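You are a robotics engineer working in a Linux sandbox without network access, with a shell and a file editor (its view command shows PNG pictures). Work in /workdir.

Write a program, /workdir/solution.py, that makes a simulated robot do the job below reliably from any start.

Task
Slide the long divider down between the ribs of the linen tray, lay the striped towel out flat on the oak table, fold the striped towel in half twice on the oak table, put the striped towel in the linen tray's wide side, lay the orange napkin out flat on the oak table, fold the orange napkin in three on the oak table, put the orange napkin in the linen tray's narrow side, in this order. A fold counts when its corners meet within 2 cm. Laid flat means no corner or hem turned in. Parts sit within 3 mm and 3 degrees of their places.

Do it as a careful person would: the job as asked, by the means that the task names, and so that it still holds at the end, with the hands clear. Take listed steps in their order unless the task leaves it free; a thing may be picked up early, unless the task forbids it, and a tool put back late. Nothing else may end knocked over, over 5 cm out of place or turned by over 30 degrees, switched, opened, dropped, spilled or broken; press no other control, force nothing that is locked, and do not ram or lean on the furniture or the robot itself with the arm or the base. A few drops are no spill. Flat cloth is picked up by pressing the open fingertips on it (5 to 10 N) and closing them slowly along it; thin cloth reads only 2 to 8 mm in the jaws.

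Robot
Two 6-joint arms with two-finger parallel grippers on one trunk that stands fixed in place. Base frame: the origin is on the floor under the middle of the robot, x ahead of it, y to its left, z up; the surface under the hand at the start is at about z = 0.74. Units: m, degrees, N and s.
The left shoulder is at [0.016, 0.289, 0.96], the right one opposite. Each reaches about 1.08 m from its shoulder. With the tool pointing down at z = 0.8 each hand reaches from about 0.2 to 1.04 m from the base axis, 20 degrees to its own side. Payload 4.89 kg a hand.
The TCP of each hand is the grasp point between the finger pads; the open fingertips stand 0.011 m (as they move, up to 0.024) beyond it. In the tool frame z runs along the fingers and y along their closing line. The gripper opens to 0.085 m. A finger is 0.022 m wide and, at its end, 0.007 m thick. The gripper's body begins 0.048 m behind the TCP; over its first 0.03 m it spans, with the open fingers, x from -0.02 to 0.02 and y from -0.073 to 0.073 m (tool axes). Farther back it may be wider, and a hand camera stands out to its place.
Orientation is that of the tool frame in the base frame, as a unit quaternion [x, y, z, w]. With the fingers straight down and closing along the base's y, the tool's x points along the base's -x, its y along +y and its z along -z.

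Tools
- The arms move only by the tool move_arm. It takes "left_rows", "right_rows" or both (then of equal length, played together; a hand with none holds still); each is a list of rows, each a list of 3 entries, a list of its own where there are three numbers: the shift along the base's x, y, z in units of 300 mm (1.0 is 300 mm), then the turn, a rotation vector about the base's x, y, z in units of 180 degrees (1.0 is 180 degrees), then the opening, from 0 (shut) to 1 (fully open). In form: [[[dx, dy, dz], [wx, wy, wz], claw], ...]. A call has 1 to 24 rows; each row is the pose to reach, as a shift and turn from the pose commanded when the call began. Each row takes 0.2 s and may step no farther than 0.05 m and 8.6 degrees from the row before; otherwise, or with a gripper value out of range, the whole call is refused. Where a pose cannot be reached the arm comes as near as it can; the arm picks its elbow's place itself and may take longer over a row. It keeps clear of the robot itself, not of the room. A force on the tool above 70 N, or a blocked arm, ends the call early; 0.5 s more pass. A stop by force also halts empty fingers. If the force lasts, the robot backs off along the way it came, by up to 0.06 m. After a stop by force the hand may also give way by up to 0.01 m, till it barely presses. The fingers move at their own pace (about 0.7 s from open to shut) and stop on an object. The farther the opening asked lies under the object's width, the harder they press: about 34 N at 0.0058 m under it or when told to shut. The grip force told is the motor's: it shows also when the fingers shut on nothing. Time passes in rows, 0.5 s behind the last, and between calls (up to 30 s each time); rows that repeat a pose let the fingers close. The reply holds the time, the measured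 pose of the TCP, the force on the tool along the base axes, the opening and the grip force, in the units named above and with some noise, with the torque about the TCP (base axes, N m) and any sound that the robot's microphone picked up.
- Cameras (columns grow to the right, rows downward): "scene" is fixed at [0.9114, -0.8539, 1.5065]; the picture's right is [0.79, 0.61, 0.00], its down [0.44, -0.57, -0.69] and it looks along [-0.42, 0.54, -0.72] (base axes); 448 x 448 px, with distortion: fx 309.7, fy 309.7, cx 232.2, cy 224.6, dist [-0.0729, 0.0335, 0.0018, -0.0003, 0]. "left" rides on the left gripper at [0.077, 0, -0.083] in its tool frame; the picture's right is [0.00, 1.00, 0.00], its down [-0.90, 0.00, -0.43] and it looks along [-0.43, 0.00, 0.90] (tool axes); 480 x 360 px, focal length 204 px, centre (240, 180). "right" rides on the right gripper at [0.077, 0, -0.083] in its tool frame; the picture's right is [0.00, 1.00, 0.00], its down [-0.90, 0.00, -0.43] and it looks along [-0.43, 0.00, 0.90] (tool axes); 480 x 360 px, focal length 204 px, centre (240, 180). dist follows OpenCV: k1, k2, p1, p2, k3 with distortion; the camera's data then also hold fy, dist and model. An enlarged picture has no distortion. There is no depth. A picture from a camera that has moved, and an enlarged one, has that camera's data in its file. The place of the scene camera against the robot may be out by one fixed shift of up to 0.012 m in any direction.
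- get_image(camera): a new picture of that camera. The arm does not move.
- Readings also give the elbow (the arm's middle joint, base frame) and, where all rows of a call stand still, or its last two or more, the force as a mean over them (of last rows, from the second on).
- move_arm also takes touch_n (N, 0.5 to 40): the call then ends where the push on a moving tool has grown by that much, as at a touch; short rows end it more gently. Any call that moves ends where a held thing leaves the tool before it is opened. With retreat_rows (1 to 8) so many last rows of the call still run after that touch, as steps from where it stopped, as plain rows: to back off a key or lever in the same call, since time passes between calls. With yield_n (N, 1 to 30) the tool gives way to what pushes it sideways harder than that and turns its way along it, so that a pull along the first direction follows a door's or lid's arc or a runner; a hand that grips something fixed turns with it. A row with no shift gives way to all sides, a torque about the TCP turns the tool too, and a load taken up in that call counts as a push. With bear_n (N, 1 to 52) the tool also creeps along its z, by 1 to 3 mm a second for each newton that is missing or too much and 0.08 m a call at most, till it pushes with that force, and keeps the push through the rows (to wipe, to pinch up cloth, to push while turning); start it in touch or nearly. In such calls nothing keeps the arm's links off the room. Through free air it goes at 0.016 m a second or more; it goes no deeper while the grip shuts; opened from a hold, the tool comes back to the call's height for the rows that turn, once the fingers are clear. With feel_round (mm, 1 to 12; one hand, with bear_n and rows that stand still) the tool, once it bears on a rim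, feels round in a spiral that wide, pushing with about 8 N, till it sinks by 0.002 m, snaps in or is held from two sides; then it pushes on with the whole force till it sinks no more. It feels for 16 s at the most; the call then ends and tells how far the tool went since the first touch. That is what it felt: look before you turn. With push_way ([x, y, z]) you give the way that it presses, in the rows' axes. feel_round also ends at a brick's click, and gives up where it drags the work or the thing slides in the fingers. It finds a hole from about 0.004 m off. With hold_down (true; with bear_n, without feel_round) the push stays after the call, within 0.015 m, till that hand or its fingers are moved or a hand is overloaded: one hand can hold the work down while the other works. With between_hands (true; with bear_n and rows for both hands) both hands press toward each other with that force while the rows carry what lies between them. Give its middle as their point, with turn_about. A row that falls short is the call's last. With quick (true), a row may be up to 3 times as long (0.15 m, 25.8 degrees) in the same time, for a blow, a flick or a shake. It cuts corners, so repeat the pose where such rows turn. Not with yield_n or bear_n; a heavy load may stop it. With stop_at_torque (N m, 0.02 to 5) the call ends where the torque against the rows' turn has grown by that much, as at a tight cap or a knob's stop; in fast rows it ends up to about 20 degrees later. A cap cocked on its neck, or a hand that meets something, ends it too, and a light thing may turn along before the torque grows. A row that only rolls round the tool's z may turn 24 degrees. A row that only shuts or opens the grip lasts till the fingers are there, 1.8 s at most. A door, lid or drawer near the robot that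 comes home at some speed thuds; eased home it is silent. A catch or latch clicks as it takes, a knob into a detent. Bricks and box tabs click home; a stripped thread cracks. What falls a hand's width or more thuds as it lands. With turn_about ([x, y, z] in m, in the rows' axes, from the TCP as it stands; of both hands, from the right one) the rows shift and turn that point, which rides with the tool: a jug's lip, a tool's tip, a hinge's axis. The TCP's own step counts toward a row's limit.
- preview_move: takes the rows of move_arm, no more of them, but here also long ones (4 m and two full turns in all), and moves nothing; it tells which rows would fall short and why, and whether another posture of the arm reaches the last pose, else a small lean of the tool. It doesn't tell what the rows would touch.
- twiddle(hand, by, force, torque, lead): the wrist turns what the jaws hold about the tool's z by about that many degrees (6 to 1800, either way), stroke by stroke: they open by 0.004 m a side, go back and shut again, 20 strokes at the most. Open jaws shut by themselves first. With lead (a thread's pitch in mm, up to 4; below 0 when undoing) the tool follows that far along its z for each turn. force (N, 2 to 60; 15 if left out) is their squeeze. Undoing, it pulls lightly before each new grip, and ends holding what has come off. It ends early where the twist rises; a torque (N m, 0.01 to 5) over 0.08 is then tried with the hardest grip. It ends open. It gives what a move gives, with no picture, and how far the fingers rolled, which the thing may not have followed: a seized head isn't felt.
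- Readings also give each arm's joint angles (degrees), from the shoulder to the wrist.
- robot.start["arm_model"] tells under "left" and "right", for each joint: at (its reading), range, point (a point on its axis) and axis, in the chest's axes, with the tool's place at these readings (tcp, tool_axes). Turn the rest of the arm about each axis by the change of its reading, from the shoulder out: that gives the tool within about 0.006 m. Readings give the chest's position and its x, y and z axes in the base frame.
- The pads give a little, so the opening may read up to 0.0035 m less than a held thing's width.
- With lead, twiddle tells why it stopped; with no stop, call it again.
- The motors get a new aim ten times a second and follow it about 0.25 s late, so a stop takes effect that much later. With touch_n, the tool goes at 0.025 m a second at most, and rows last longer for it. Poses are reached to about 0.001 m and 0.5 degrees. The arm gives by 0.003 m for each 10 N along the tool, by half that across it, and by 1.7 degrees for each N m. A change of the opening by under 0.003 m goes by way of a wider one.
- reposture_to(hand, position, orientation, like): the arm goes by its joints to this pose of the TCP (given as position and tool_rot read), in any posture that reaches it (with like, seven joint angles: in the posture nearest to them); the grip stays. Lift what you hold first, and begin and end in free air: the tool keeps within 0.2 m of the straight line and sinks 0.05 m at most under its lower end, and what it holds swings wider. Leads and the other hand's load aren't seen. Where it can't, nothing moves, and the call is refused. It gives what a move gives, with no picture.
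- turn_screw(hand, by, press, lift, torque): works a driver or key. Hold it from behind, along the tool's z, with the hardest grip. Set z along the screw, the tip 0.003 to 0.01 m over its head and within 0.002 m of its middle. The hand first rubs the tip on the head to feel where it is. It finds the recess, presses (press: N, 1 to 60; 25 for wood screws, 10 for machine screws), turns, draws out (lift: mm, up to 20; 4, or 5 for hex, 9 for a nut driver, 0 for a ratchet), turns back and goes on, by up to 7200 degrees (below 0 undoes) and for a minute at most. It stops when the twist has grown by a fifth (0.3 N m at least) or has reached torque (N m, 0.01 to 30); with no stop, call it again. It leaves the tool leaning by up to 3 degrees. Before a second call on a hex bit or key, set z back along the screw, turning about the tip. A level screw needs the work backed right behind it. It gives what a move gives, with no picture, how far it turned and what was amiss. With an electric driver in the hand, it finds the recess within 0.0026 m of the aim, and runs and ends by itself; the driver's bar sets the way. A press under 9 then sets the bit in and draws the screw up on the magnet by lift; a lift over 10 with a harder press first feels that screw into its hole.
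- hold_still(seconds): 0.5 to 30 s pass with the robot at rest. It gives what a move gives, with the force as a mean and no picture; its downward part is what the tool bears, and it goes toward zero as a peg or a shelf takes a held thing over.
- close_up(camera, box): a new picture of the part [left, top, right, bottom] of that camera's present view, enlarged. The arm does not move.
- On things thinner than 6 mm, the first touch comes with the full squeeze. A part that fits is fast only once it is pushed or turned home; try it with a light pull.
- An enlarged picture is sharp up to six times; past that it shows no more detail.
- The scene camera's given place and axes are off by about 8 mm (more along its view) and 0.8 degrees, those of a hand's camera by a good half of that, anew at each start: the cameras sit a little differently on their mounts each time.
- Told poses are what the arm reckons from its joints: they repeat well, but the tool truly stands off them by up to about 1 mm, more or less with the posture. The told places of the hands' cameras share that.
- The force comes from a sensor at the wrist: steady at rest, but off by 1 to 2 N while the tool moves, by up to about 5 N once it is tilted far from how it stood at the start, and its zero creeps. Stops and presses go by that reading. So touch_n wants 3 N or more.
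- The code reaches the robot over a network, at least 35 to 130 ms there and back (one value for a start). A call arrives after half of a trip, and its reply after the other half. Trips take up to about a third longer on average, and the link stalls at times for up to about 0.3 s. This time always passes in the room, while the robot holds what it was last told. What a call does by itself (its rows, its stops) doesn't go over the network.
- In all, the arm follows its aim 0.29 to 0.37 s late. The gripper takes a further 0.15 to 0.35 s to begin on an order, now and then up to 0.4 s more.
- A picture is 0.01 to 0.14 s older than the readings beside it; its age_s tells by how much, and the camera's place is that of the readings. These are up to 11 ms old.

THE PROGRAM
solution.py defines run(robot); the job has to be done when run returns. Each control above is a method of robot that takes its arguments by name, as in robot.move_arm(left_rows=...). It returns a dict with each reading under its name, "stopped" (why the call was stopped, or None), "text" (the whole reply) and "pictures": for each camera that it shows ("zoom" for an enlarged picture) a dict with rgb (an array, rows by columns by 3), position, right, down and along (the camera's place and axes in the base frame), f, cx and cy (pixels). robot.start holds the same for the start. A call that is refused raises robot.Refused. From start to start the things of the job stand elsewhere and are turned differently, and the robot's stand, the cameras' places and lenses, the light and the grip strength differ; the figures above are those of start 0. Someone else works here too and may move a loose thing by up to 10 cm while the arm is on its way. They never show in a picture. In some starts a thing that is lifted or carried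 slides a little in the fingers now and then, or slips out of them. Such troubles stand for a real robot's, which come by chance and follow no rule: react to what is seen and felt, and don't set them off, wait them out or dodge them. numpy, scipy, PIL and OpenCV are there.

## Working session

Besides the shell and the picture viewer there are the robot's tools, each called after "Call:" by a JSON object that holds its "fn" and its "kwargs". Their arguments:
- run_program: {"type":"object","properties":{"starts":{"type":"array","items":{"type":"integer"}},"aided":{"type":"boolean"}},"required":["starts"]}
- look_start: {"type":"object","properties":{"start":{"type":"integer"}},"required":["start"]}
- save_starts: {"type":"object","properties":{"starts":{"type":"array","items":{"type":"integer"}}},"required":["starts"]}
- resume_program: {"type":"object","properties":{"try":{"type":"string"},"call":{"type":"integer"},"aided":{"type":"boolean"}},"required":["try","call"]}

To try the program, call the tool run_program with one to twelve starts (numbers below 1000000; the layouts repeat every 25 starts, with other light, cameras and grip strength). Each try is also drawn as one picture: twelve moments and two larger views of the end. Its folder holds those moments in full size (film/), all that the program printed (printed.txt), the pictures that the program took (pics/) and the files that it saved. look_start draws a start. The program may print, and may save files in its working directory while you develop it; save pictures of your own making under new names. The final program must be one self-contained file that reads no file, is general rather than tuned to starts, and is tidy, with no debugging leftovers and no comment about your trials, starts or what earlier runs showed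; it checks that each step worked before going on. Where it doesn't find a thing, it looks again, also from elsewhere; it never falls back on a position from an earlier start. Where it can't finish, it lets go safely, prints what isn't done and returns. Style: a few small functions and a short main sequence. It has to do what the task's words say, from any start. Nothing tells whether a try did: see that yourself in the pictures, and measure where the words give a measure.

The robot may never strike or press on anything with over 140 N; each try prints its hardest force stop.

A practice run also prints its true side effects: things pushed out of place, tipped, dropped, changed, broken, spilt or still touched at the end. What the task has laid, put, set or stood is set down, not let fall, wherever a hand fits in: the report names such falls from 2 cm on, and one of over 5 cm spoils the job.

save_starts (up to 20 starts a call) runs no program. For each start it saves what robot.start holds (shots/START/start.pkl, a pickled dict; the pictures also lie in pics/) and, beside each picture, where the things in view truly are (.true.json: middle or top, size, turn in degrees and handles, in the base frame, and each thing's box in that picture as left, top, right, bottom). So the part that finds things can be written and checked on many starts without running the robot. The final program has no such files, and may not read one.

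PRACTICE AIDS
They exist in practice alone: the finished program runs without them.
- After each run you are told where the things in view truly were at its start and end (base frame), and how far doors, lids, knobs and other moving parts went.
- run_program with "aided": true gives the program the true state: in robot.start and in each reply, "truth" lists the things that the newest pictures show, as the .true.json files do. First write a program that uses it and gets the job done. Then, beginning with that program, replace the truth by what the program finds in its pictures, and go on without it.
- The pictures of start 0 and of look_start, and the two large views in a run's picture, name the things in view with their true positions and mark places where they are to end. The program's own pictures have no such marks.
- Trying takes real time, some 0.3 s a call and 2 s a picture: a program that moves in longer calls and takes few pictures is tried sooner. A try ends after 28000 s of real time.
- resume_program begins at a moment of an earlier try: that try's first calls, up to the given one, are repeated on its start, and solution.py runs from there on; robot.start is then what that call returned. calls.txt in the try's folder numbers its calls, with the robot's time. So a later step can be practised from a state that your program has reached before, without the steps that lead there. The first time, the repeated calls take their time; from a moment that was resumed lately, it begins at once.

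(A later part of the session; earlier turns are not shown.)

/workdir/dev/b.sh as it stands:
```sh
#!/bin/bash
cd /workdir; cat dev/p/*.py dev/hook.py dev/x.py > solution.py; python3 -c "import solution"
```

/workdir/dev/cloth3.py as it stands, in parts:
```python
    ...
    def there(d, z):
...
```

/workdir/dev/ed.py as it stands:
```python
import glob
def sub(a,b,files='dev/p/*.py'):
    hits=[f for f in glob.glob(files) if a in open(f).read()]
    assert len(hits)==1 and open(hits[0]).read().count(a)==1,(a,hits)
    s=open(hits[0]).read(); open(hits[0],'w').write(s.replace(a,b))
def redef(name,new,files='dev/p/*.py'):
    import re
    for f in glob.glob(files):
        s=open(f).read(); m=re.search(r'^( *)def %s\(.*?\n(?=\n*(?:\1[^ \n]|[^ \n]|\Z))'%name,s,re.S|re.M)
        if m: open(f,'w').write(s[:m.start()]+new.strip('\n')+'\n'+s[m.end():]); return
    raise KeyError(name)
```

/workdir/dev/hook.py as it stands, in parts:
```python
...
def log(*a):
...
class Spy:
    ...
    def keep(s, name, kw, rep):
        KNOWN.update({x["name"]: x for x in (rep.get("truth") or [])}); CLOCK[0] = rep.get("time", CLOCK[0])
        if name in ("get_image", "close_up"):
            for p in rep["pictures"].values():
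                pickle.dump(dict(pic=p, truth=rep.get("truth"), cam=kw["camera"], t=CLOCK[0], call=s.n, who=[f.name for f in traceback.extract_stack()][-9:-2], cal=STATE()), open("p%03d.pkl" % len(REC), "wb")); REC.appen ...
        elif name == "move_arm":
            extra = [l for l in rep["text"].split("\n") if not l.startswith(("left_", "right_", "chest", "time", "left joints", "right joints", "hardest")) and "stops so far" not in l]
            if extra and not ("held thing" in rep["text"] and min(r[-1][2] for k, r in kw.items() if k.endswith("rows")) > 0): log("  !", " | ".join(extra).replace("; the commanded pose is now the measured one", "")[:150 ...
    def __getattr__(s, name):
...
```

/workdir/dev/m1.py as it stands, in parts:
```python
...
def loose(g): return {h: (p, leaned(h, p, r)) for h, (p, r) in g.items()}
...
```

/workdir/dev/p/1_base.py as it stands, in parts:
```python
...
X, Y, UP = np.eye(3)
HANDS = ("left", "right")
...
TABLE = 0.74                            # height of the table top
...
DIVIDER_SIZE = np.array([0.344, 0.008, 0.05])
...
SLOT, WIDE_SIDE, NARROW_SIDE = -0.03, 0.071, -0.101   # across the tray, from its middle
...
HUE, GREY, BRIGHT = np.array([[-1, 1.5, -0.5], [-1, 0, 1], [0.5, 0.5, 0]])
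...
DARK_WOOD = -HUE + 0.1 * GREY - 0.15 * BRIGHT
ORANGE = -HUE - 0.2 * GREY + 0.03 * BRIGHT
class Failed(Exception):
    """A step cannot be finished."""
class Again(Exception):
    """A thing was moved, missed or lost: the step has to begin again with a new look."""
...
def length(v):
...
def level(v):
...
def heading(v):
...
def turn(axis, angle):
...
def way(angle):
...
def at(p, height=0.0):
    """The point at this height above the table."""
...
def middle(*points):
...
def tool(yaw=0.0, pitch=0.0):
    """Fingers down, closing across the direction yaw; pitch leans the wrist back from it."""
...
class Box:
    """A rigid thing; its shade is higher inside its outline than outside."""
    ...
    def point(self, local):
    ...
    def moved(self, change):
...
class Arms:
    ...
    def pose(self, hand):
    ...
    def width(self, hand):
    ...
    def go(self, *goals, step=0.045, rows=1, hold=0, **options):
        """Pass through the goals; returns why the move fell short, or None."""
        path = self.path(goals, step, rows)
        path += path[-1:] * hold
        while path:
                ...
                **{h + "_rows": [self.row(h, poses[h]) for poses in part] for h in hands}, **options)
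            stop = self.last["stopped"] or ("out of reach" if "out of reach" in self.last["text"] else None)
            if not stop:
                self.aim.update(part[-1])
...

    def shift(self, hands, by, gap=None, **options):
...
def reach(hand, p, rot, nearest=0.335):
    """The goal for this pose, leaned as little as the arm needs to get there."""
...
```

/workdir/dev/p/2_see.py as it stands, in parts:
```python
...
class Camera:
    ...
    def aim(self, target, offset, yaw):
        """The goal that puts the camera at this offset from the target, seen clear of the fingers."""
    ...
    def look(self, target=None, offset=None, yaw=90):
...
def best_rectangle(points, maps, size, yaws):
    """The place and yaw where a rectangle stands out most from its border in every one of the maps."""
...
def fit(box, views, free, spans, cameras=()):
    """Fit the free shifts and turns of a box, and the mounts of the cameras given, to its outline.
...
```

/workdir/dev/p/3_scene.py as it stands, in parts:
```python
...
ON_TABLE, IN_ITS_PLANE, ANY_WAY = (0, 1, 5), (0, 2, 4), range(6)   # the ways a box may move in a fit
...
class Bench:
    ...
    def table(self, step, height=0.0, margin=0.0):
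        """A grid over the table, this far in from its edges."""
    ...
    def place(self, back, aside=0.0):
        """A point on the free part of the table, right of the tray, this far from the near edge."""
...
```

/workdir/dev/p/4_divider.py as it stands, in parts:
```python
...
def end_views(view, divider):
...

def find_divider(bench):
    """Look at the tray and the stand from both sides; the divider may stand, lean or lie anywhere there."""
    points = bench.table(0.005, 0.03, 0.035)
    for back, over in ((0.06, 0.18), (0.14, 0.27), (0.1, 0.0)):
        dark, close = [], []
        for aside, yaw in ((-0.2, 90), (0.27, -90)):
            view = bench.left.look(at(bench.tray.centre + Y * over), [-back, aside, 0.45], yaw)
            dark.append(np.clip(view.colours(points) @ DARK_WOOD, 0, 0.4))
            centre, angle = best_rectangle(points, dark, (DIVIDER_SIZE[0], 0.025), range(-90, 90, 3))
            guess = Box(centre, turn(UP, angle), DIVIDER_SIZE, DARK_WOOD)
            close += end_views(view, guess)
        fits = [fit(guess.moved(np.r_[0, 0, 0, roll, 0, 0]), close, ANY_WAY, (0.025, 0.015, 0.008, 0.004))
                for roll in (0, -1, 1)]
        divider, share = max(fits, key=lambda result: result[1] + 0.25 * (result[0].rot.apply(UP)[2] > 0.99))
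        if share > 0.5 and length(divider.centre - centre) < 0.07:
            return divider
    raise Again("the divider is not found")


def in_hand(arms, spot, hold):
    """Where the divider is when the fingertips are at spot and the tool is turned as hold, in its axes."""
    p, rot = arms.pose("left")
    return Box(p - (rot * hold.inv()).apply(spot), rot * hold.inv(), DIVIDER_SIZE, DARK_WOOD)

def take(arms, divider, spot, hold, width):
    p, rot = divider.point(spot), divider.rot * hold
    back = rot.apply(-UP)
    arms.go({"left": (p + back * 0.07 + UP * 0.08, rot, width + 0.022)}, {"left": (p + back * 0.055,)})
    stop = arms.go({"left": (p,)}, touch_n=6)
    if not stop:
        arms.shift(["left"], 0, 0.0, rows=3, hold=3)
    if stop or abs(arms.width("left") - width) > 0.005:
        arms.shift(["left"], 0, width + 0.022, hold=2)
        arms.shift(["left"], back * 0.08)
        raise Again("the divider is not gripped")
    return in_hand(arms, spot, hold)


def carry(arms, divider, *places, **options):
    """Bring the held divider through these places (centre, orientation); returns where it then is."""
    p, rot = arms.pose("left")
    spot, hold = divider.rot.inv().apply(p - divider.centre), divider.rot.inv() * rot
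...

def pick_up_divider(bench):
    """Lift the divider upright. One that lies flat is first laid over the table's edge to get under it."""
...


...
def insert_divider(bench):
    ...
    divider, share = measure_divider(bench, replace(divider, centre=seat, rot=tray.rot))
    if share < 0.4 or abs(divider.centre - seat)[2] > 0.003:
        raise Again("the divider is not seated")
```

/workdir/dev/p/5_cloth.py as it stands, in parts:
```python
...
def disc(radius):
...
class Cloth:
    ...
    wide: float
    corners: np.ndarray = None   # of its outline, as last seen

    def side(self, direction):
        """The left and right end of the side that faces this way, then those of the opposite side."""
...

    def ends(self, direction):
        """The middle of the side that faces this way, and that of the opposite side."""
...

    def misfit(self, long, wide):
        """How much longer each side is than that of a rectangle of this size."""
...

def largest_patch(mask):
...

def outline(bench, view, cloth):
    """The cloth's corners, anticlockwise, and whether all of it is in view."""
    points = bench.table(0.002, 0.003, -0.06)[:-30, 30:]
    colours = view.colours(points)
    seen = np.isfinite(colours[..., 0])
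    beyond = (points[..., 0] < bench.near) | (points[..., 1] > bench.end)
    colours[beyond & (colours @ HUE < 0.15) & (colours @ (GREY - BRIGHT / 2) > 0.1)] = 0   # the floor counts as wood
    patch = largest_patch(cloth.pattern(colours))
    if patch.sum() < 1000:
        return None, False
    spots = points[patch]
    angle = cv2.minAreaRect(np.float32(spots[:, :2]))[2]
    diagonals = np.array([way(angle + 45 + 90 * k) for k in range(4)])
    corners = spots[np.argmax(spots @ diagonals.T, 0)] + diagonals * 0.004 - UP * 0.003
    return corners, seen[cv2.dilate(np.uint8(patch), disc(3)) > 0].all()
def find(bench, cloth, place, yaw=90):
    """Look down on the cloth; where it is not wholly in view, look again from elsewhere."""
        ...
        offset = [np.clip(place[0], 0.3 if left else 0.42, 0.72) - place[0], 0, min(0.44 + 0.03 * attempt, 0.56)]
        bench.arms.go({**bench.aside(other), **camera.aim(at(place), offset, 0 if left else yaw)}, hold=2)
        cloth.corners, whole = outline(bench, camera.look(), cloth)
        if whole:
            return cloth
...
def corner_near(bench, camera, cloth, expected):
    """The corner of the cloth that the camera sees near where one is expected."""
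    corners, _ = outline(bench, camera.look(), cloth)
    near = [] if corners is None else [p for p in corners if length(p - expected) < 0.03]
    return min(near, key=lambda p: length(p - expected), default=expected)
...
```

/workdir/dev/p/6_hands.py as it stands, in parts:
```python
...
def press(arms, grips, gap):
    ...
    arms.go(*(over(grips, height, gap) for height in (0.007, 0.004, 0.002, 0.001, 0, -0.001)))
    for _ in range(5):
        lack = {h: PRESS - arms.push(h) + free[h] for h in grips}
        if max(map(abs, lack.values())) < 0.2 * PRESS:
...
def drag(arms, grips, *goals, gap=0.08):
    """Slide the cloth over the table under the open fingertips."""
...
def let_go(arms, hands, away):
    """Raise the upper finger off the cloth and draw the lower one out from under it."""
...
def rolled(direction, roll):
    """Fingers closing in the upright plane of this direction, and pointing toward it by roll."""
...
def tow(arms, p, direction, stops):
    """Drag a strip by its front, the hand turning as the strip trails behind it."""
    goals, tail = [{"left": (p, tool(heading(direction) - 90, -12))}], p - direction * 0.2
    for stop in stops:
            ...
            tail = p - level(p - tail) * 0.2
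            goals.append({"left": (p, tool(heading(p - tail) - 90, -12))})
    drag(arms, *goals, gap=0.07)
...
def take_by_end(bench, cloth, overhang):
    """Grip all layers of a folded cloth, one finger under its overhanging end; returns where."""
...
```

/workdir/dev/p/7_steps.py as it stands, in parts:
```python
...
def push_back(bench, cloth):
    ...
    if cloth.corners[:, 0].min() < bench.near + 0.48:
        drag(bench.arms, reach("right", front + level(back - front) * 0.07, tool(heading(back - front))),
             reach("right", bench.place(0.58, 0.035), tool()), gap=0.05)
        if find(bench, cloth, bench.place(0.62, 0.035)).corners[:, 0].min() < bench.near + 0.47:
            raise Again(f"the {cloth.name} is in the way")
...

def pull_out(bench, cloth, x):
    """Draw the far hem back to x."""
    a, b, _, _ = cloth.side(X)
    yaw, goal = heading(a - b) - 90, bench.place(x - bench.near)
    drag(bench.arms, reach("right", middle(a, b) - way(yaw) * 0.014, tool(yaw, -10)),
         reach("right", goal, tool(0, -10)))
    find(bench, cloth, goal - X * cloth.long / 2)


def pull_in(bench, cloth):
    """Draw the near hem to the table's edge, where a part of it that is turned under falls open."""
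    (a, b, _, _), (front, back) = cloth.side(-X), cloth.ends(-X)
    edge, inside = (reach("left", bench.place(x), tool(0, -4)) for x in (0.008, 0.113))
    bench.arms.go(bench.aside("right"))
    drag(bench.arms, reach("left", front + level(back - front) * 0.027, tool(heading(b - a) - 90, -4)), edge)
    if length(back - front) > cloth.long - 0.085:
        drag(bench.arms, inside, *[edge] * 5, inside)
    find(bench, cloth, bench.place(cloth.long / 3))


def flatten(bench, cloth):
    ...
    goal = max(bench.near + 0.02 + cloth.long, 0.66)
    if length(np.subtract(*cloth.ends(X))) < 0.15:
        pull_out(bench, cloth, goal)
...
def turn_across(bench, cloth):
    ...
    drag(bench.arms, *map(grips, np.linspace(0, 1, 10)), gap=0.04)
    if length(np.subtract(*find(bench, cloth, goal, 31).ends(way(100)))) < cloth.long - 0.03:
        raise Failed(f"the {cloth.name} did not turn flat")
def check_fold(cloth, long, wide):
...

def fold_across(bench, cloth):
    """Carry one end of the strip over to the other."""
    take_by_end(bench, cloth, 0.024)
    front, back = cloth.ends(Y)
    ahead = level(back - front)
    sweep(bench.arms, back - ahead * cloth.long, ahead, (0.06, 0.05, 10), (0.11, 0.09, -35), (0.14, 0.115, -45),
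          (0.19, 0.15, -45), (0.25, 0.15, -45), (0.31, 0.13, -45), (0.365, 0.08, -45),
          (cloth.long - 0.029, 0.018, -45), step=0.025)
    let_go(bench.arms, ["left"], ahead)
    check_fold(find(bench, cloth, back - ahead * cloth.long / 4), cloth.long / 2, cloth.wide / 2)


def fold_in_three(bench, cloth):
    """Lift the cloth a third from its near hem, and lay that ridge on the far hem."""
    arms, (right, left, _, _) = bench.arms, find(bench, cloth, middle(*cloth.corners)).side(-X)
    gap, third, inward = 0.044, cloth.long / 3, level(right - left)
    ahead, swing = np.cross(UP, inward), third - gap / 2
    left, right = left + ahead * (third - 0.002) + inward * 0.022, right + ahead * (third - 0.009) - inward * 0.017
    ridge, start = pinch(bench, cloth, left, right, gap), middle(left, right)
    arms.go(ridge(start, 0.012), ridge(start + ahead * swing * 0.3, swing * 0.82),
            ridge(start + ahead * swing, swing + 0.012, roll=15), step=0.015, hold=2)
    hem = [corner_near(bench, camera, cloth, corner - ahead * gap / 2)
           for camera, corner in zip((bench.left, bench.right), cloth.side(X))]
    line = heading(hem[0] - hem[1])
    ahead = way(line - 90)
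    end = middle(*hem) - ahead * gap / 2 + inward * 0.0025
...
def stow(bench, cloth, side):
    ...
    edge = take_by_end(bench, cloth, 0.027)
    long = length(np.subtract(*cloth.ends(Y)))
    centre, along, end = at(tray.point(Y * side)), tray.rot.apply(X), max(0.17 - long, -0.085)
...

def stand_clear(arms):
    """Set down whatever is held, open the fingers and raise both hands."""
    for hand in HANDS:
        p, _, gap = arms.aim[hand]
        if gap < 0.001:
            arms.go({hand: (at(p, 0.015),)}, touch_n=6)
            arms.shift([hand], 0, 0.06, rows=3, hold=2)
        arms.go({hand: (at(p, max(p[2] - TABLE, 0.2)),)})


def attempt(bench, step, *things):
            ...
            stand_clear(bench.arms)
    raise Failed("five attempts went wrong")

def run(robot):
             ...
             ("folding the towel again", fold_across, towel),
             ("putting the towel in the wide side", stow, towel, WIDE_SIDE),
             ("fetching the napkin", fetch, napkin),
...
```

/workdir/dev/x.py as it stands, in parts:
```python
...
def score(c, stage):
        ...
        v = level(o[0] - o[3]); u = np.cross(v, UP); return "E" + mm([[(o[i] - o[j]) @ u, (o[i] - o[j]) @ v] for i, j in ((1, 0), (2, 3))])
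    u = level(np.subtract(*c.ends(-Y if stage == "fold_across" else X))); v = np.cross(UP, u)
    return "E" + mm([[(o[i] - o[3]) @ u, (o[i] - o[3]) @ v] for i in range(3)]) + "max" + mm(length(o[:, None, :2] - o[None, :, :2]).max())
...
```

View /tmp/a.png

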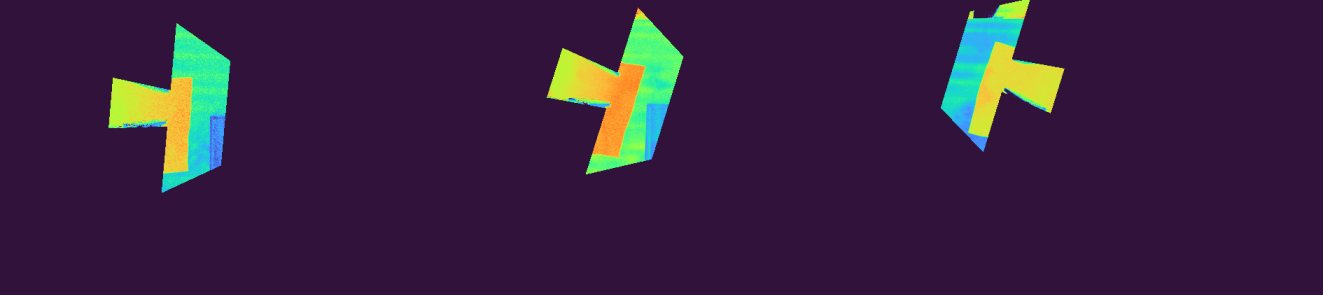

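```bash
cd /workdir && grep -h -m1 -B1 -A1 'out of reach' runs/050_start0/printed.txt; cat > /tmp/e.py <<'EOF'
exec(open('dev/ed.py').read())
redef('striped','''
def striped(colours, _):
    """Green, and the white beside it."""
    green = cv2.morphologyEx(np.uint8(colours @ HUE > 0.33), cv2.MORPH_OPEN, disc(1))
    return (colours @ ORANGE < -0.2) & (cv2.dilate(green, disc(5)) > 0)
''')
redef('orange','''
def orange(colours, off_table):
    """What is nearer in colour to the most orange place than to the wood round it."""
    floor = off_table & (colours @ (GREY - BRIGHT / 2) > 0.1)
    shade = cv2.GaussianBlur(colours @ ORANGE * ~floor, (3, 3), 1)
    patch = largest_patch(shade > max(0.6 * cv2.blur(np.nan_to_num(shade), (21, 21)).max(), 0.08))
    for _ in range(3):
        ring = (cv2.dilate(np.uint8(patch), disc(12)) > patch) & np.isfinite(shade)
        if ring.any():
            patch = largest_patch(shade > (np.nanmedian(shade[patch]) + min(np.median(shade[ring]), 0.05)) / 2)
    return patch
''')
redef('outline','''
def outline(bench, view, cloth):
    """The spots that the cloth covers, their corners (anticlockwise), and whether all of it is in view."""
    points = bench.table(0.002, 0, -0.06)[:-30, 30:]
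    colours = view.colours(points + UP * 0.003)
    patch = largest_patch(cloth.pattern(colours, (points[..., 0] < bench.near) | (points[..., 1] > bench.end)))
    if patch.sum() < 1000:
        return None, None, False
    spots = points[patch]
    angle = cv2.minAreaRect(np.float32(spots[:, :2]))[2]
    diagonals = np.array([way(angle + 45 + 90 * k) for k in range(4)])
    corners = spots[np.argmax(spots @ diagonals.T, 0)] + diagonals * 0.004
    return spots, corners, np.isfinite(colours[cv2.dilate(np.uint8(patch), disc(3)) > 0]).all()
''')
sub('cloth.corners, whole = outline(','cloth.spots, cloth.corners, whole = outline(')
sub('''    corners, _ = outline(bench, camera.look(), cloth)
    near''','''    _, corners, _ = outline(bench, camera.look(), cloth)
    near''')
sub('''        corners, _ = outline(''','''        _, corners, _ = outline(''')
sub('''    corners: np.ndarray = None   # of its outline, as last seen
''','''    spots: np.ndarray = None     # what it covered when last seen
    corners: np.ndarray = None
''')
sub('''    def misfit(self''','''    def border(self, direction):
        """Where both open fingertips just reach the side that faces this way, and the way it faces."""
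        a, b, _, _ = self.side(direction)
        out = np.cross(level(a - b), UP)
        ahead, aside = np.array([out, level(a - b)]) @ (self.spots - middle(a, b)).T
        depth = min(ahead[abs(aside - finger) < 0.005].max(initial=-0.05) for finger in (-0.043, 0.043))
        return middle(a, b) + out * (depth + 0.001), out

    def misfit(self''')
redef('pull_out','''
def pull_out(bench, cloth, x):
    """Draw the far hem back to x."""
    (hem, out), goal = cloth.border(X), bench.place(x - bench.near)
    drag(bench.arms, reach("right", hem - out * 0.014, tool(heading(out), -10)), reach("right", goal, tool(0, -10)))
    find(bench, cloth, goal - X * cloth.long / 2)
''')
redef('pull_in','''
def pull_in(bench, cloth):
    """Draw the near hem to the table's edge, where a part of it that is turned under falls open."""
    hem, out = cloth.border(-X)
    edge, inside = (reach("left", bench.place(x), tool(0, -4)) for x in (0.008, 0.113))
    bench.arms.go(bench.aside("right"))
    drag(bench.arms, reach("left", hem - out * 0.027, tool(heading(-out), -4)), edge)
    if cloth.extent(X) > cloth.long - 0.085:
        drag(bench.arms, inside, *[edge] * 5, inside)
    find(bench, cloth, bench.place(cloth.long / 3))
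''')
sub('''    def border(self''','''    def extent(self, direction):
        return length(np.subtract(*self.ends(direction)))

    def border(self''')
sub('if length(np.subtract(*cloth.ends(X))) < 0.15:','if cloth.extent(X) < 0.17:')
sub('if length(np.subtract(*find(bench, cloth, goal, 31).ends(way(100)))) <','if find(bench, cloth, goal, 31).extent(way(121)) <')
sub('long = length(np.subtract(*cloth.ends(Y)))','long = cloth.extent(Y)')
sub('''        drag(bench.arms, reach("right", front + level(back - front) * 0.07, tool(heading(back - front))),
             reach("right", bench.place(0.58, 0.035), tool()), gap=0.05)
''','''        drag(bench.arms, reach("right", front + level(back - front) * 0.16, tool(heading(back - front), 20)),
             reach("right", bench.place(0.67, 0.035), tool(0, 20)), gap=0.04)
''')
sub('''            stop = self.last["stopped"] or ("out of reach" if "out of reach" in self.last["text"] else None)
''','''            short = "out of reach" in self.last["text"] and "commanded pose" in self.last["text"]
            stop = self.last["stopped"] or ("out of reach" if short else None)
''')
sub('''        bench.arms.go({**bench.aside(other), **camera.aim(at(place), offset, 0 if left else yaw)}, hold=2)
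        cloth.spots, cloth.corners, whole = outline(bench, camera.look(), cloth)
''','''        bench.arms.go(bench.aside(other))
        view = camera.look(at(place), offset, 0 if left else yaw)
        cloth.spots, cloth.corners, whole = outline(bench, view, cloth)
''')
redef('fold_across','''
def fold_across(bench, cloth):
    """Carry one end of the strip over, and lay its hem on that of the other."""
    take_by_end(bench, cloth, 0.024)
    (a, b, c, d), (front, back) = cloth.side(Y), cloth.ends(Y)
    ahead, skew = level(back - front), np.clip(heading(b - a) + heading(d - c), -12, 12)
    end = back - ahead * (front[1] - bench.end + 0.004) - X * 0.008
    arc = ((0.36, 0.05, 10), (0.31, 0.09, -35), (0.28, 0.115, -45), (0.23, 0.15, -45), (0.17, 0.15, -45),
           (0.11, 0.13, -45), (0.055, 0.08, -45), (0, 0.018, -45))
    bench.arms.go(*(reach("left", at(end - ahead * left, height), rolled(way(skew * (1 - left / 0.4) - 90), roll), 0.3)
                    for left, height, roll in arc), step=0.025)
    let_go(bench.arms, ["left"], ahead)
    check_fold(find(bench, cloth, back - ahead * cloth.long / 4), cloth.long / 2, cloth.wide / 2)


def turn_round(bench, cloth):
    """Turn the folded cloth end for end, so that it will be carried by the end where its layers are loose."""
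    front, back = cloth.ends(-Y)
    tow(bench.arms, front + level(back - front) * 0.075, level(front - back), [bench.place(0.1, 0.06), bench.place(0.15, -0.06)])
    front, back = find(bench, cloth, bench.place(0.14, -0.02)).ends(-Y)
    drag(bench.arms, {"left": (middle(front, back), tool(heading(front - back)))},
         {"left": (bench.place(0.14, -0.02), tool(95))})
    if length(find(bench, cloth, bench.place(0.14, -0.02)).misfit(cloth.long / 2, cloth.wide / 2)) > 0.06:
        raise Failed(f"the {cloth.name} did not keep its folds")
''')
sub('''    goals, tail = [{"left": (p, tool(heading(direction) - 90, -12))}]''','''    goals, tail = [{"left": (p, tool(heading(direction) % 180 - 90, -12))}]''')
sub('tool(heading(p - tail) - 90, -12)','tool(heading(p - tail) % 180 - 90, -12)')
sub('''             ("putting the towel in''','''             ("turning the folded towel", turn_round, towel),
             ("putting the towel in''')
redef('stand_clear','''
def stand_clear(arms):
    """Set down whatever is held, open the fingers and raise both hands."""
    for hand in HANDS:
        p, _, gap = arms.aim[hand]
        if gap < 0.001 < arms.width(hand):
            arms.go({hand: (at(p, 0.015),)}, touch_n=6)
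        arms.shift([hand], 0, max(gap, arms.width(hand) + 0.02), rows=3)
        arms.go({hand: (at(p, max(p[2] - TABLE, 0.2)),)})
''')
sub('for _ in range(5):\n        try:','for _ in range(10):\n        try:'); sub('"five attempts went wrong"','"ten attempts went wrong"')
redef('find_divider','''
def find_divider(bench):
    """Look at the tray and the stand from both sides; the divider may stand, lean or lie anywhere there."""
    points = bench.table(0.005, 0.03, 0.02)
    for back, over in ((0.06, 0.18), (0.14, 0.38), (0.1, 0.0), (0.14, 0.25)):
        dark, close, fits = [], [], []
        for aside, yaw in ((-0.2, 90), (0.27, -90)):
            view = bench.left.look(at(bench.tray.centre + Y * over), [-back, aside, 0.45], yaw)
            dark.append(np.clip(view.colours(points) @ DARK_WOOD, 0, 0.4))
            centre, angle = best_rectangle(points, dark, (DIVIDER_SIZE[0], 0.025), range(-90, 90, 3))
            guess = Box(centre, turn(UP, angle), DIVIDER_SIZE, DARK_WOOD)
            close += end_views(view, guess)
        for roll in (0, -1, 1):
            divider, share = fit(guess.moved(np.r_[0, 0, 0, roll, 0, 0]), close, ANY_WAY, (0.025, 0.015, 0.008, 0.004))
            lowest = divider.centre[2] - abs(divider.rot.as_matrix()[2]) @ DIVIDER_SIZE / 2
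            if share > 0.5 and length(divider.centre - centre) < 0.07 and lowest > TABLE - 0.007:
                fits.append((share + 0.25 * (divider.rot.apply(UP)[2] > 0.99), divider))
        if fits:
            divider = max(fits, key=lambda result: result[0])[1]
            return divider.moved(np.r_[0, 0, 0, np.pi * (divider.rot.apply(UP) @ (Y + UP) < 0), 0, 0])
    raise Again("the divider is not found")
''')
redef('take','''
def take(arms, divider, spot, hold, width):
    """Grip the divider at spot, or up to 11 mm short of it if the fingertips meet something."""
    p, rot = divider.point(spot), divider.rot * hold
    back = rot.apply(-UP)
    arms.go({"left": (p + back * 0.07 + UP * 0.08, rot, width + 0.022)}, {"left": (p + back * 0.055,)})
    if arms.go({"left": (p,)}, touch_n=5):
        arms.shift(["left"], back * 0.0005)
    short = length(arms.pose("left")[0] - p)
    if short < 0.011:
        arms.shift(["left"], 0, 0.0, rows=3, hold=3)
    if abs(arms.width("left") - width) > 0.005:
        arms.shift(["left"], 0, width + 0.022, hold=2)
        arms.shift(["left"], back * 0.08)
        raise Again("the divider is not gripped")
    return in_hand(arms, spot - hold.apply(UP * short), hold)
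''')
redef('pick_up_divider','''
def lay_on_edge(bench, divider):
    """Put a divider that lies flat over the table's left edge, so that a finger gets under it."""
    arms, ledge = bench.arms, [bench.near + 0.29, bench.end - 0.016]
    lying = turn(UP, -15) * turn(X, -90)
    divider = take(arms, divider, Y * 0.012, turn(X, 90) * tool(), DIVIDER_SIZE[2])
    divider = carry(arms, divider, (at(divider.centre, 0.075), divider.rot),
                    (at(ledge - Y[:2] * 0.02, 0.065), lying), (at(ledge, 0.025), lying))
    divider = carry(arms, divider, (at(ledge, 0.003), lying), touch_n=4)
    arms.shift(["left"], 0, 0.07, rows=3, hold=2)
    arms.shift(["left"], UP * 0.12)
    return replace(divider, centre=at(divider.centre, DIVIDER_SIZE[1] / 2))


def pick_up_divider(bench):
    arms, divider, spot = bench.arms, find_divider(bench), -UP * 0.009
    if divider.rot.apply(UP)[2] < 0.7:
        spot = np.array([-0.06, 0, 0.004])
        if divider.point(spot)[1] < bench.end:
            divider = lay_on_edge(bench, divider)
    divider = take(arms, divider, spot, tool(), DIVIDER_SIZE[1])
    upright = turn(UP, heading(divider.rot.apply(X)))
    return carry(arms, divider, (at(divider.centre, 0.085), divider.rot), (at(divider.centre, 0.09), upright))
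''')
sub('abs(divider.centre - seat)[2] > 0.003','abs(divider.centre - seat)[2] > 0.005')
EOF
python3 /tmp/e.py; cat >> dev/x.py <<'EOF'
DROP = [1]
_pu = pick_up_divider
def pick_up_divider(b):
    d = _pu(b)
    if DROP and DROP.pop():
        rng = np.random.default_rng(int(b.tray.centre[0] * 1e5)); t = rng.uniform(0.15, 1); seat = at(b.tray.point(Y * SLOT), 0.085)
        carry(b.arms, d, (d.centre + (seat - d.centre) * t, turn(UP, heading(d.rot.apply(X)) * (1 - t)) * turn(X, rng.choice([-12, 12])))); b.arms.shift(["left"], 0, 0.02, hold=3); log("PRINT drop at %.2f" % t); raise Again("test drop")
    return d
EOF
sed -i 's/.replace("; the commanded pose is now the measured one", "")\[:150\]/.replace("; the commanded pose is now the measured one", " CP").replace("approached as far as the arm can", "")[:200]/' dev/hook.py; bash dev/b.sh; grep -h -o 'out of reach.*' runs/0[34]*/printed.txt runs/0[34]*/log.txt | head -3
```

```text
out of reach, approached as far as the arm can: row 12 (row 12: joint 6 at its end (1 is at the shoulder); short by 0.009 m and 4.0 degrees)
out of reach, approached as far as the arm can: row 12 (row 12: joint 6 at its end (1 is at the shoulder); short by 0.008 m and 4.0 degrees)
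out of reach, approached as far as the arm can: row 20 (row 20: joint 3 at its end (1 is at the shoulder); short by 0.016 m and 2.0 degrees)
```

```bash
cd /workdir && grep -c 'def turn_round\|def lay_on_edge\|def border' solution.py && grep -c 'test drop' dev/x.py && python3 - <<'EOF'
exec(open('dev/ed.py').read())
sub('''            short = "out of reach" in self.last["text"] and "commanded pose" in self.last["text"]
''','''            short = "out of reach" in self.last["text"] and any(
                length(self.pose(h)[0] - part[-1][h][0]) > 0.003 for h in hands)
''')
EOF
bash dev/b.sh && echo built
```

```text
3
1
built
```

Call:
{"fn": "run_program", "kwargs": {"starts": [0,4,13,22,9,19,2,15], "aided": true}}

```text
start 0: the program ran to its end; ended at 427 s after 286 calls; force stops 0; side effects: none; picture: runs/051_start0/film.png
truly, at the start (base frame, m): linen tray middle [0.591, 0.185, 0.762], turned -92.0 degrees; long divider middle [0.626, 0.418, 0.777], turned 0.0 degrees; striped towel middle [0.74, -0.418, 0.745], its own corners [[0.664, -0.275, 0.741], [0.654, -0.558, 0.741], [0.855, -0.56, 0.741], [0.835, -0.274, 0.741]], 48% lying open; oak table top [0.58, 0.02, 0.74], turned -90.0 degrees; linen tray's wide side top [0.593, 0.256, 0.745], turned -92.0 degrees; orange napkin middle [0.71, -0.145, 0.748], its own corners [[0.571, -0.144, 0.742], [0.812, -0.228, 0.741], [0.861, -0.111, 0.741], [0.604, -0.048, 0.741]], 45% lying open; linen tray's narrow side top [0.589, 0.084, 0.745], turned -92.0 degrees; divider stand middle [0.626, 0.418, 0.755], turned 0.0 degrees
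truly, at the end (base frame, m): linen tray middle [0.59, 0.158, 0.762], turned -92.0 degrees; long divider middle [0.62, 0.357, 0.744], turned -2.0 degrees; striped towel middle [0.74, -0.418, 0.745], its own corners [[0.664, -0.275, 0.741], [0.654, -0.558, 0.741], [0.855, -0.56, 0.741], [0.835, -0.274, 0.741]], 48% lying open; oak table top [0.58, 0.02, 0.74], turned -90.0 degrees; linen tray's wide side top [0.593, 0.229, 0.745], turned -92.0 degrees; orange napkin middle [0.71, -0.145, 0.748], its own corners [[0.571, -0.144, 0.742], [0.812, -0.228, 0.741], [0.861, -0.111, 0.741], [0.604, -0.048, 0.741]], 45% lying open; linen tray's narrow side top [0.586, 0.057, 0.745], turned -92.0 degrees; divider stand middle [0.627, 0.417, 0.755], turned -2.0 degrees
Trying again: test drop.
Trying again: the divider is not gripped.
Trying again: the divider is not gripped.
Trying again: the divider is not gripped.
Trying again: the divider is not gripped.
Trying again: the divider is not gripped.
Trying again: the divider is not gripped.
Trying again: the divider is not gripped.
Trying again: the divider is not gripped.
Trying again: the divider is not gripped.
Stopped: ten attempts went wrong. Not done: sliding the divider in, making room for the towel, fetching the towel, laying the towel flat, turning the towel, folding the towel once, folding the towel again, turning the folded towel, putting the towel in the wide side, fetching the napkin, laying the napkin flat, folding the napkin in three, putting the napkin in the narrow side.

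start 4: the program ran to its end; ended at 400 s after 307 calls; force stops 0; side effects: none; picture: runs/051_start4/film.png
truly, at the start (base frame, m): linen tray middle [0.746, 0.24, 0.762], turned -91.0 degrees; long divider middle [0.795, 0.512, 0.777], turned 10.0 degrees; striped towel middle [0.93, -0.379, 0.745], its own corners [[0.862, -0.232, 0.741], [0.837, -0.514, 0.741], [1.039, -0.526, 0.741], [1.032, -0.241, 0.741]], 48% lying open; oak table top [0.73, 0.07, 0.74], turned -90.0 degrees; linen tray's wide side top [0.747, 0.311, 0.745], turned -91.0 degrees; orange napkin middle [0.899, -0.093, 0.744], its own corners [[0.763, -0.097, 0.741], [1.018, -0.153, 0.741], [1.043, -0.027, 0.741], [0.78, -0.009, 0.741]], 52% lying open; linen tray's narrow side top [0.745, 0.139, 0.745], turned -91.0 degrees
truly, at the end (base frame, m): linen tray middle [0.747, 0.24, 0.762], turned -91.0 degrees; long divider middle [0.851, 0.206, 0.798], turned -1.0 degrees; striped towel middle [0.93, -0.379, 0.745], its own corners [[0.862, -0.232, 0.741], [0.837, -0.514, 0.741], [1.039, -0.526, 0.741], [1.032, -0.241, 0.741]], 48% lying open; oak table top [0.73, 0.07, 0.74], turned -90.0 degrees; linen tray's wide side top [0.748, 0.311, 0.745], turned -91.0 degrees; orange napkin middle [0.899, -0.093, 0.744], its own corners [[0.763, -0.097, 0.741], [1.018, -0.153, 0.741], [1.043, -0.027, 0.741], [0.78, -0.009, 0.741]], 52% lying open; linen tray's narrow side top [0.746, 0.139, 0.745], turned -91.0 degrees; divider stand middle [0.795, 0.511, 0.755], turned 10.0 degrees
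Trying again: test drop.
Trying again: the divider is not seated.
Trying again: the divider is not gripped.
Trying again: the divider is not found.
Stopped: the divider does not go between the ribs. Not done: sliding the divider in, making room for the towel, fetching the towel, laying the towel flat, turning the towel, folding the towel once, folding the towel again, turning the folded towel, putting the towel in the wide side, fetching the napkin, laying the napkin flat, folding the napkin in three, putting the napkin in the narrow side.

start 13: the program ran to its end; ended at 264 s after 185 calls; force stops 0; side effects: none; picture: runs/051_start13/film.png
truly, at the start (base frame, m): linen tray middle [0.689, 0.194, 0.762], turned -90.0 degrees; long divider middle [0.675, 0.433, 0.777], turned 3.0 degrees; striped towel middle [0.827, -0.424, 0.745], its own corners [[0.757, -0.278, 0.741], [0.736, -0.561, 0.741], [0.937, -0.571, 0.741], [0.927, -0.284, 0.741]], 49% lying open; oak table top [0.63, 0.02, 0.74], turned -90.0 degrees; linen tray's wide side top [0.689, 0.265, 0.745], turned -90.0 degrees; orange napkin middle [0.853, -0.177, 0.744], its own corners [[0.72, -0.208, 0.741], [0.981, -0.213, 0.741], [0.981, -0.084, 0.741], [0.721, -0.118, 0.741]], 52% lying open; linen tray's narrow side top [0.688, 0.093, 0.745], turned -90.0 degrees; divider stand middle [0.675, 0.433, 0.755], turned 3.0 degrees
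truly, at the end (base frame, m): linen tray middle [0.693, 0.193, 0.762], turned -90.0 degrees; long divider middle [0.694, 0.078, 0.77], turned 2.0 degrees; striped towel middle [0.495, -0.39, 0.741], its own corners [[0.5, -0.115, 0.742], [0.254, -0.277, 0.741], [0.492, -0.655, 0.741], [0.737, -0.488, 0.741]], 100% lying open; oak table top [0.63, 0.02, 0.74], turned -90.0 degrees; linen tray's wide side top [0.692, 0.264, 0.745], turned -90.0 degrees; orange napkin middle [0.882, -0.227, 0.745], its own corners [[0.745, -0.235, 0.741], [1.001, -0.251, 0.741], [1.011, -0.143, 0.741], [0.759, -0.156, 0.741]], 48% lying open; linen tray's narrow side top [0.694, 0.092, 0.745], turned -90.0 degrees; divider stand middle [0.675, 0.436, 0.755], turned 3.0 degrees
Trying again: test drop.
Stopped: the striped towel did not turn flat. Not done: turning the towel, folding the towel once, folding the towel again, turning the folded towel, putting the towel in the wide side, fetching the napkin, laying the napkin flat, folding the napkin in three, putting the napkin in the narrow side.

start 22: the program ran to its end; ended at 235 s after 197 calls; force stops 0; side effects: none; picture: runs/051_start22/film.png
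truly, at the start (base frame, m): linen tray middle [0.605, 0.287, 0.762], turned -89.0 degrees; long divider middle [0.656, 0.569, 0.777], turned -16.0 degrees; striped towel middle [0.717, -0.331, 0.745], its own corners [[0.639, -0.19, 0.741], [0.636, -0.474, 0.741], [0.839, -0.468, 0.741], [0.805, -0.183, 0.741]], 48% lying open; oak table top [0.58, 0.12, 0.74], turned -90.0 degrees; linen tray's wide side top [0.605, 0.358, 0.745], turned -89.0 degrees; orange napkin middle [0.76, -0.059, 0.744], its own corners [[0.623, -0.048, 0.741], [0.87, -0.133, 0.741], [0.91, -0.01, 0.741], [0.652, 0.039, 0.741]], 52% lying open; linen tray's narrow side top [0.607, 0.187, 0.745], turned -89.0 degrees; folded yellow t-shirt middle [0.665, -0.655, 0.771], turned -89.0 degrees; folded yellow t-shirt middle [0.675, -0.651, 0.75], turned -91.0 degrees
truly, at the end (base frame, m): linen tray middle [0.607, 0.289, 0.762], turned -89.0 degrees; long divider middle [0.607, 0.259, 0.788], turned 1.0 degrees; striped towel middle [0.717, -0.331, 0.745], its own corners [[0.639, -0.19, 0.741], [0.636, -0.474, 0.741], [0.839, -0.468, 0.741], [0.805, -0.183, 0.741]], 48% lying open; oak table top [0.58, 0.12, 0.74], turned -90.0 degrees; linen tray's wide side top [0.605, 0.36, 0.745], turned -89.0 degrees; orange napkin middle [0.76, -0.059, 0.744], its own corners [[0.623, -0.048, 0.741], [0.87, -0.133, 0.741], [0.91, -0.01, 0.741], [0.652, 0.039, 0.741]], 52% lying open; linen tray's narrow side top [0.609, 0.188, 0.745], turned -89.0 degrees; divider stand middle [0.656, 0.57, 0.755], turned -16.0 degrees
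Trying again: test drop.
Trying again: the divider is not gripped.
Stopped: the divider does not go between the ribs. Not done: sliding the divider in, making room for the towel, fetching the towel, laying the towel flat, turning the towel, folding the towel once, folding the towel again, turning the folded towel, putting the towel in the wide side, fetching the napkin, laying the napkin flat, folding the napkin in three, putting the napkin in the narrow side.

start 9: the program ran to its end; ended at 773 s after 482 calls; force stops 0; side effects: none; picture: runs/051_start9/film.png
truly, at the start (base frame, m): linen tray middle [0.712, 0.38, 0.762], turned -92.0 degrees; long divider middle [0.732, 0.618, 0.777], turned 0.0 degrees; striped towel middle [0.886, -0.227, 0.745], its own corners [[0.815, -0.082, 0.741], [0.799, -0.368, 0.741], [1.001, -0.37, 0.741], [0.983, -0.084, 0.741]], 49% lying open; oak table top [0.68, 0.22, 0.74], turned -90.0 degrees; linen tray's wide side top [0.715, 0.451, 0.745], turned -92.0 degrees; orange napkin middle [0.83, 0.066, 0.747], its own corners [[0.714, -0.011, 0.742], [0.962, 0.057, 0.741], [0.935, 0.179, 0.741], [0.689, 0.085, 0.741]], 46% lying open; linen tray's narrow side top [0.708, 0.279, 0.745], turned -92.0 degrees
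truly, at the end (base frame, m): linen tray middle [0.718, 0.38, 0.762], turned -92.0 degrees; long divider middle [0.717, 0.35, 0.77], turned -2.0 degrees; striped towel middle [0.744, 0.455, 0.749], its own corners [[0.851, 0.377, 0.75], [0.849, 0.38, 0.748], [0.853, 0.394, 0.748], [0.845, 0.393, 0.746]], 27% lying open; oak table top [0.68, 0.22, 0.74], turned -90.0 degrees; orange napkin middle [0.602, 0.002, 0.745], its own corners [[0.566, 0.14, 0.747], [0.561, -0.125, 0.758], [0.646, -0.136, 0.741], [0.651, 0.138, 0.741]], 37% lying open; linen tray's narrow side top [0.715, 0.279, 0.745], turned -92.0 degrees; teal t-shirt middle [0.489, -0.559, 0.773], its own corners (two of the hem, then the upper outer ends) [[0.534, -0.553, 0.743], [0.493, -0.547, 0.741], [0.442, -0.487, 0.741], [0.508, -0.661, 0.741]], the middle of its top edge [0.435, -0.573, 0.747], 21% lying open; folded yellow t-shirt middle [0.765, -0.555, 0.771], turned -89.0 degrees; folded yellow t-shirt middle [0.775, -0.551, 0.75], turned -91.0 degrees; divider stand middle [0.732, 0.619, 0.755], turned 0.0 degrees
Trying again: test drop.
Stopped: the orange napkin does not come to the table's edge. Not done: putting the napkin in the narrow side.

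start 19: the program ran to its end; ended at 345 s after 242 calls; force stops 0; side effects: none; picture: runs/051_start19/film.png
truly, at the start (base frame, m): linen tray middle [0.596, 0.283, 0.762], turned -95.0 degrees; long divider middle [0.625, 0.565, 0.777], turned 9.0 degrees; striped towel middle [0.75, -0.327, 0.745], its own corners [[0.671, -0.186, 0.741], [0.67, -0.471, 0.741], [0.872, -0.464, 0.741], [0.839, -0.18, 0.741]], 49% lying open; oak table top [0.58, 0.12, 0.74], turned -90.0 degrees; linen tray's wide side top [0.601, 0.354, 0.745], turned -95.0 degrees; orange napkin middle [0.749, -0.049, 0.744], its own corners [[0.615, -0.024, 0.741], [0.851, -0.132, 0.741], [0.905, -0.016, 0.741], [0.653, 0.06, 0.741]], 52% lying open; linen tray's narrow side top [0.588, 0.182, 0.745], turned -95.0 degrees; divider stand middle [0.625, 0.565, 0.755], turned 9.0 degrees
truly, at the end (base frame, m): linen tray middle [0.598, 0.226, 0.762], turned -100.0 degrees; long divider middle [0.593, 0.196, 0.77], turned -10.0 degrees; striped towel middle [0.446, -0.273, 0.741], its own corners [[0.447, -0.002, 0.742], [0.205, -0.163, 0.741], [0.44, -0.533, 0.741], [0.688, -0.371, 0.741]], 100% lying open; oak table top [0.58, 0.12, 0.74], turned -90.0 degrees; linen tray's wide side top [0.61, 0.296, 0.745], turned -100.0 degrees; orange napkin middle [0.83, -0.109, 0.744], its own corners [[0.695, -0.109, 0.741], [0.948, -0.165, 0.741], [0.968, -0.033, 0.741], [0.708, -0.048, 0.741]], 49% lying open; linen tray's narrow side top [0.581, 0.126, 0.745], turned -100.0 degrees; divider stand middle [0.625, 0.566, 0.755], turned 9.0 degrees
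Trying again: test drop.
Stopped: the striped towel did not turn flat. Not done: turning the towel, folding the towel once, folding the towel again, turning the folded towel, putting the towel in the wide side, fetching the napkin, laying the napkin flat, folding the napkin in three, putting the napkin in the narrow side.

start 2: the program ran to its end; ended at 953 s after 583 calls; force stops 0; side effects: none; picture: runs/051_start2/film.png
truly, at the start (base frame, m): linen tray middle [0.662, 0.382, 0.762], turned -88.0 degrees; long divider middle [0.684, 0.641, 0.777], turned 2.0 degrees; striped towel middle [0.83, -0.22, 0.745], its own corners [[0.747, -0.079, 0.741], [0.749, -0.364, 0.741], [0.952, -0.356, 0.741], [0.918, -0.072, 0.741]], 48% lying open; oak table top [0.63, 0.22, 0.74], turned -90.0 degrees; linen tray's wide side top [0.66, 0.453, 0.745], turned -88.0 degrees; orange napkin middle [0.849, 0.046, 0.744], its own corners [[0.712, 0.045, 0.741], [0.965, -0.018, 0.741], [0.994, 0.108, 0.741], [0.734, 0.134, 0.741]], 52% lying open; linen tray's narrow side top [0.665, 0.281, 0.745], turned -88.0 degrees; divider stand middle [0.684, 0.641, 0.755], turned 2.0 degrees
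truly, at the end (base frame, m): linen tray middle [0.661, 0.384, 0.762], turned -88.0 degrees; long divider middle [0.663, 0.354, 0.77], turned 2.0 degrees; striped towel middle [0.68, 0.453, 0.75], its own corners [[0.784, 0.392, 0.754], [0.782, 0.394, 0.748], [0.806, 0.4, 0.747], [0.792, 0.384, 0.746]], 27% lying open; oak table top [0.63, 0.22, 0.74], turned -90.0 degrees; linen tray's wide side top [0.659, 0.455, 0.745], turned -88.0 degrees; orange napkin middle [0.609, 0.005, 0.744], its own corners [[0.573, 0.144, 0.754], [0.574, -0.125, 0.757], [0.652, -0.133, 0.741], [0.647, 0.141, 0.741]], 36% lying open; linen tray's narrow side top [0.664, 0.283, 0.745], turned -88.0 degrees; divider stand middle [0.684, 0.639, 0.755], turned 3.0 degrees
Trying again: test drop.
Trying again: the divider is not gripped.
Trying again: the divider is not gripped.
Trying again: the divider is not gripped.
Trying again: the divider is not gripped.
Trying again: the divider is not gripped.
Stopped: the orange napkin does not come to the table's edge. Not done: putting the napkin in the narrow side.

start 15: the program ran to its end; ended at 813 s after 498 calls; force stops 0; side effects: none; picture: runs/051_start15/film.png
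truly, at the start (base frame, m): linen tray middle [0.715, 0.288, 0.762], turned -93.0 degrees; long divider middle [0.733, 0.567, 0.777], turned 6.0 degrees; striped towel middle [0.849, -0.331, 0.745], its own corners [[0.78, -0.185, 0.741], [0.757, -0.467, 0.741], [0.959, -0.478, 0.741], [0.95, -0.192, 0.741]], 49% lying open; oak table top [0.68, 0.12, 0.74], turned -90.0 degrees; linen tray's wide side top [0.718, 0.359, 0.745], turned -93.0 degrees; orange napkin middle [0.835, -0.08, 0.744], its own corners [[0.707, -0.131, 0.741], [0.967, -0.097, 0.741], [0.949, 0.03, 0.741], [0.695, -0.039, 0.741]], 52% lying open; linen tray's narrow side top [0.71, 0.187, 0.745], turned -93.0 degrees; divider stand middle [0.733, 0.567, 0.755], turned 6.0 degrees
truly, at the end (base frame, m): linen tray middle [0.716, 0.286, 0.762], turned -93.0 degrees; long divider middle [0.714, 0.256, 0.77], turned -3.0 degrees; striped towel middle [0.752, 0.361, 0.75], its own corners [[0.854, 0.28, 0.751], [0.855, 0.284, 0.746], [0.86, 0.294, 0.748], [0.85, 0.294, 0.746]], 28% lying open; oak table top [0.68, 0.12, 0.74], turned -90.0 degrees; linen tray's wide side top [0.719, 0.357, 0.745], turned -93.0 degrees; orange napkin middle [0.601, -0.094, 0.744], its own corners [[0.556, 0.042, 0.743], [0.563, -0.226, 0.759], [0.651, -0.229, 0.741], [0.64, 0.044, 0.741]], 37% lying open; linen tray's narrow side top [0.712, 0.185, 0.745], turned -93.0 degrees; divider stand middle [0.733, 0.567, 0.755], turned 6.0 degrees
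Trying again: test drop.
Stopped: the orange napkin does not come to the table's edge. Not done: putting the napkin in the narrow side.
```

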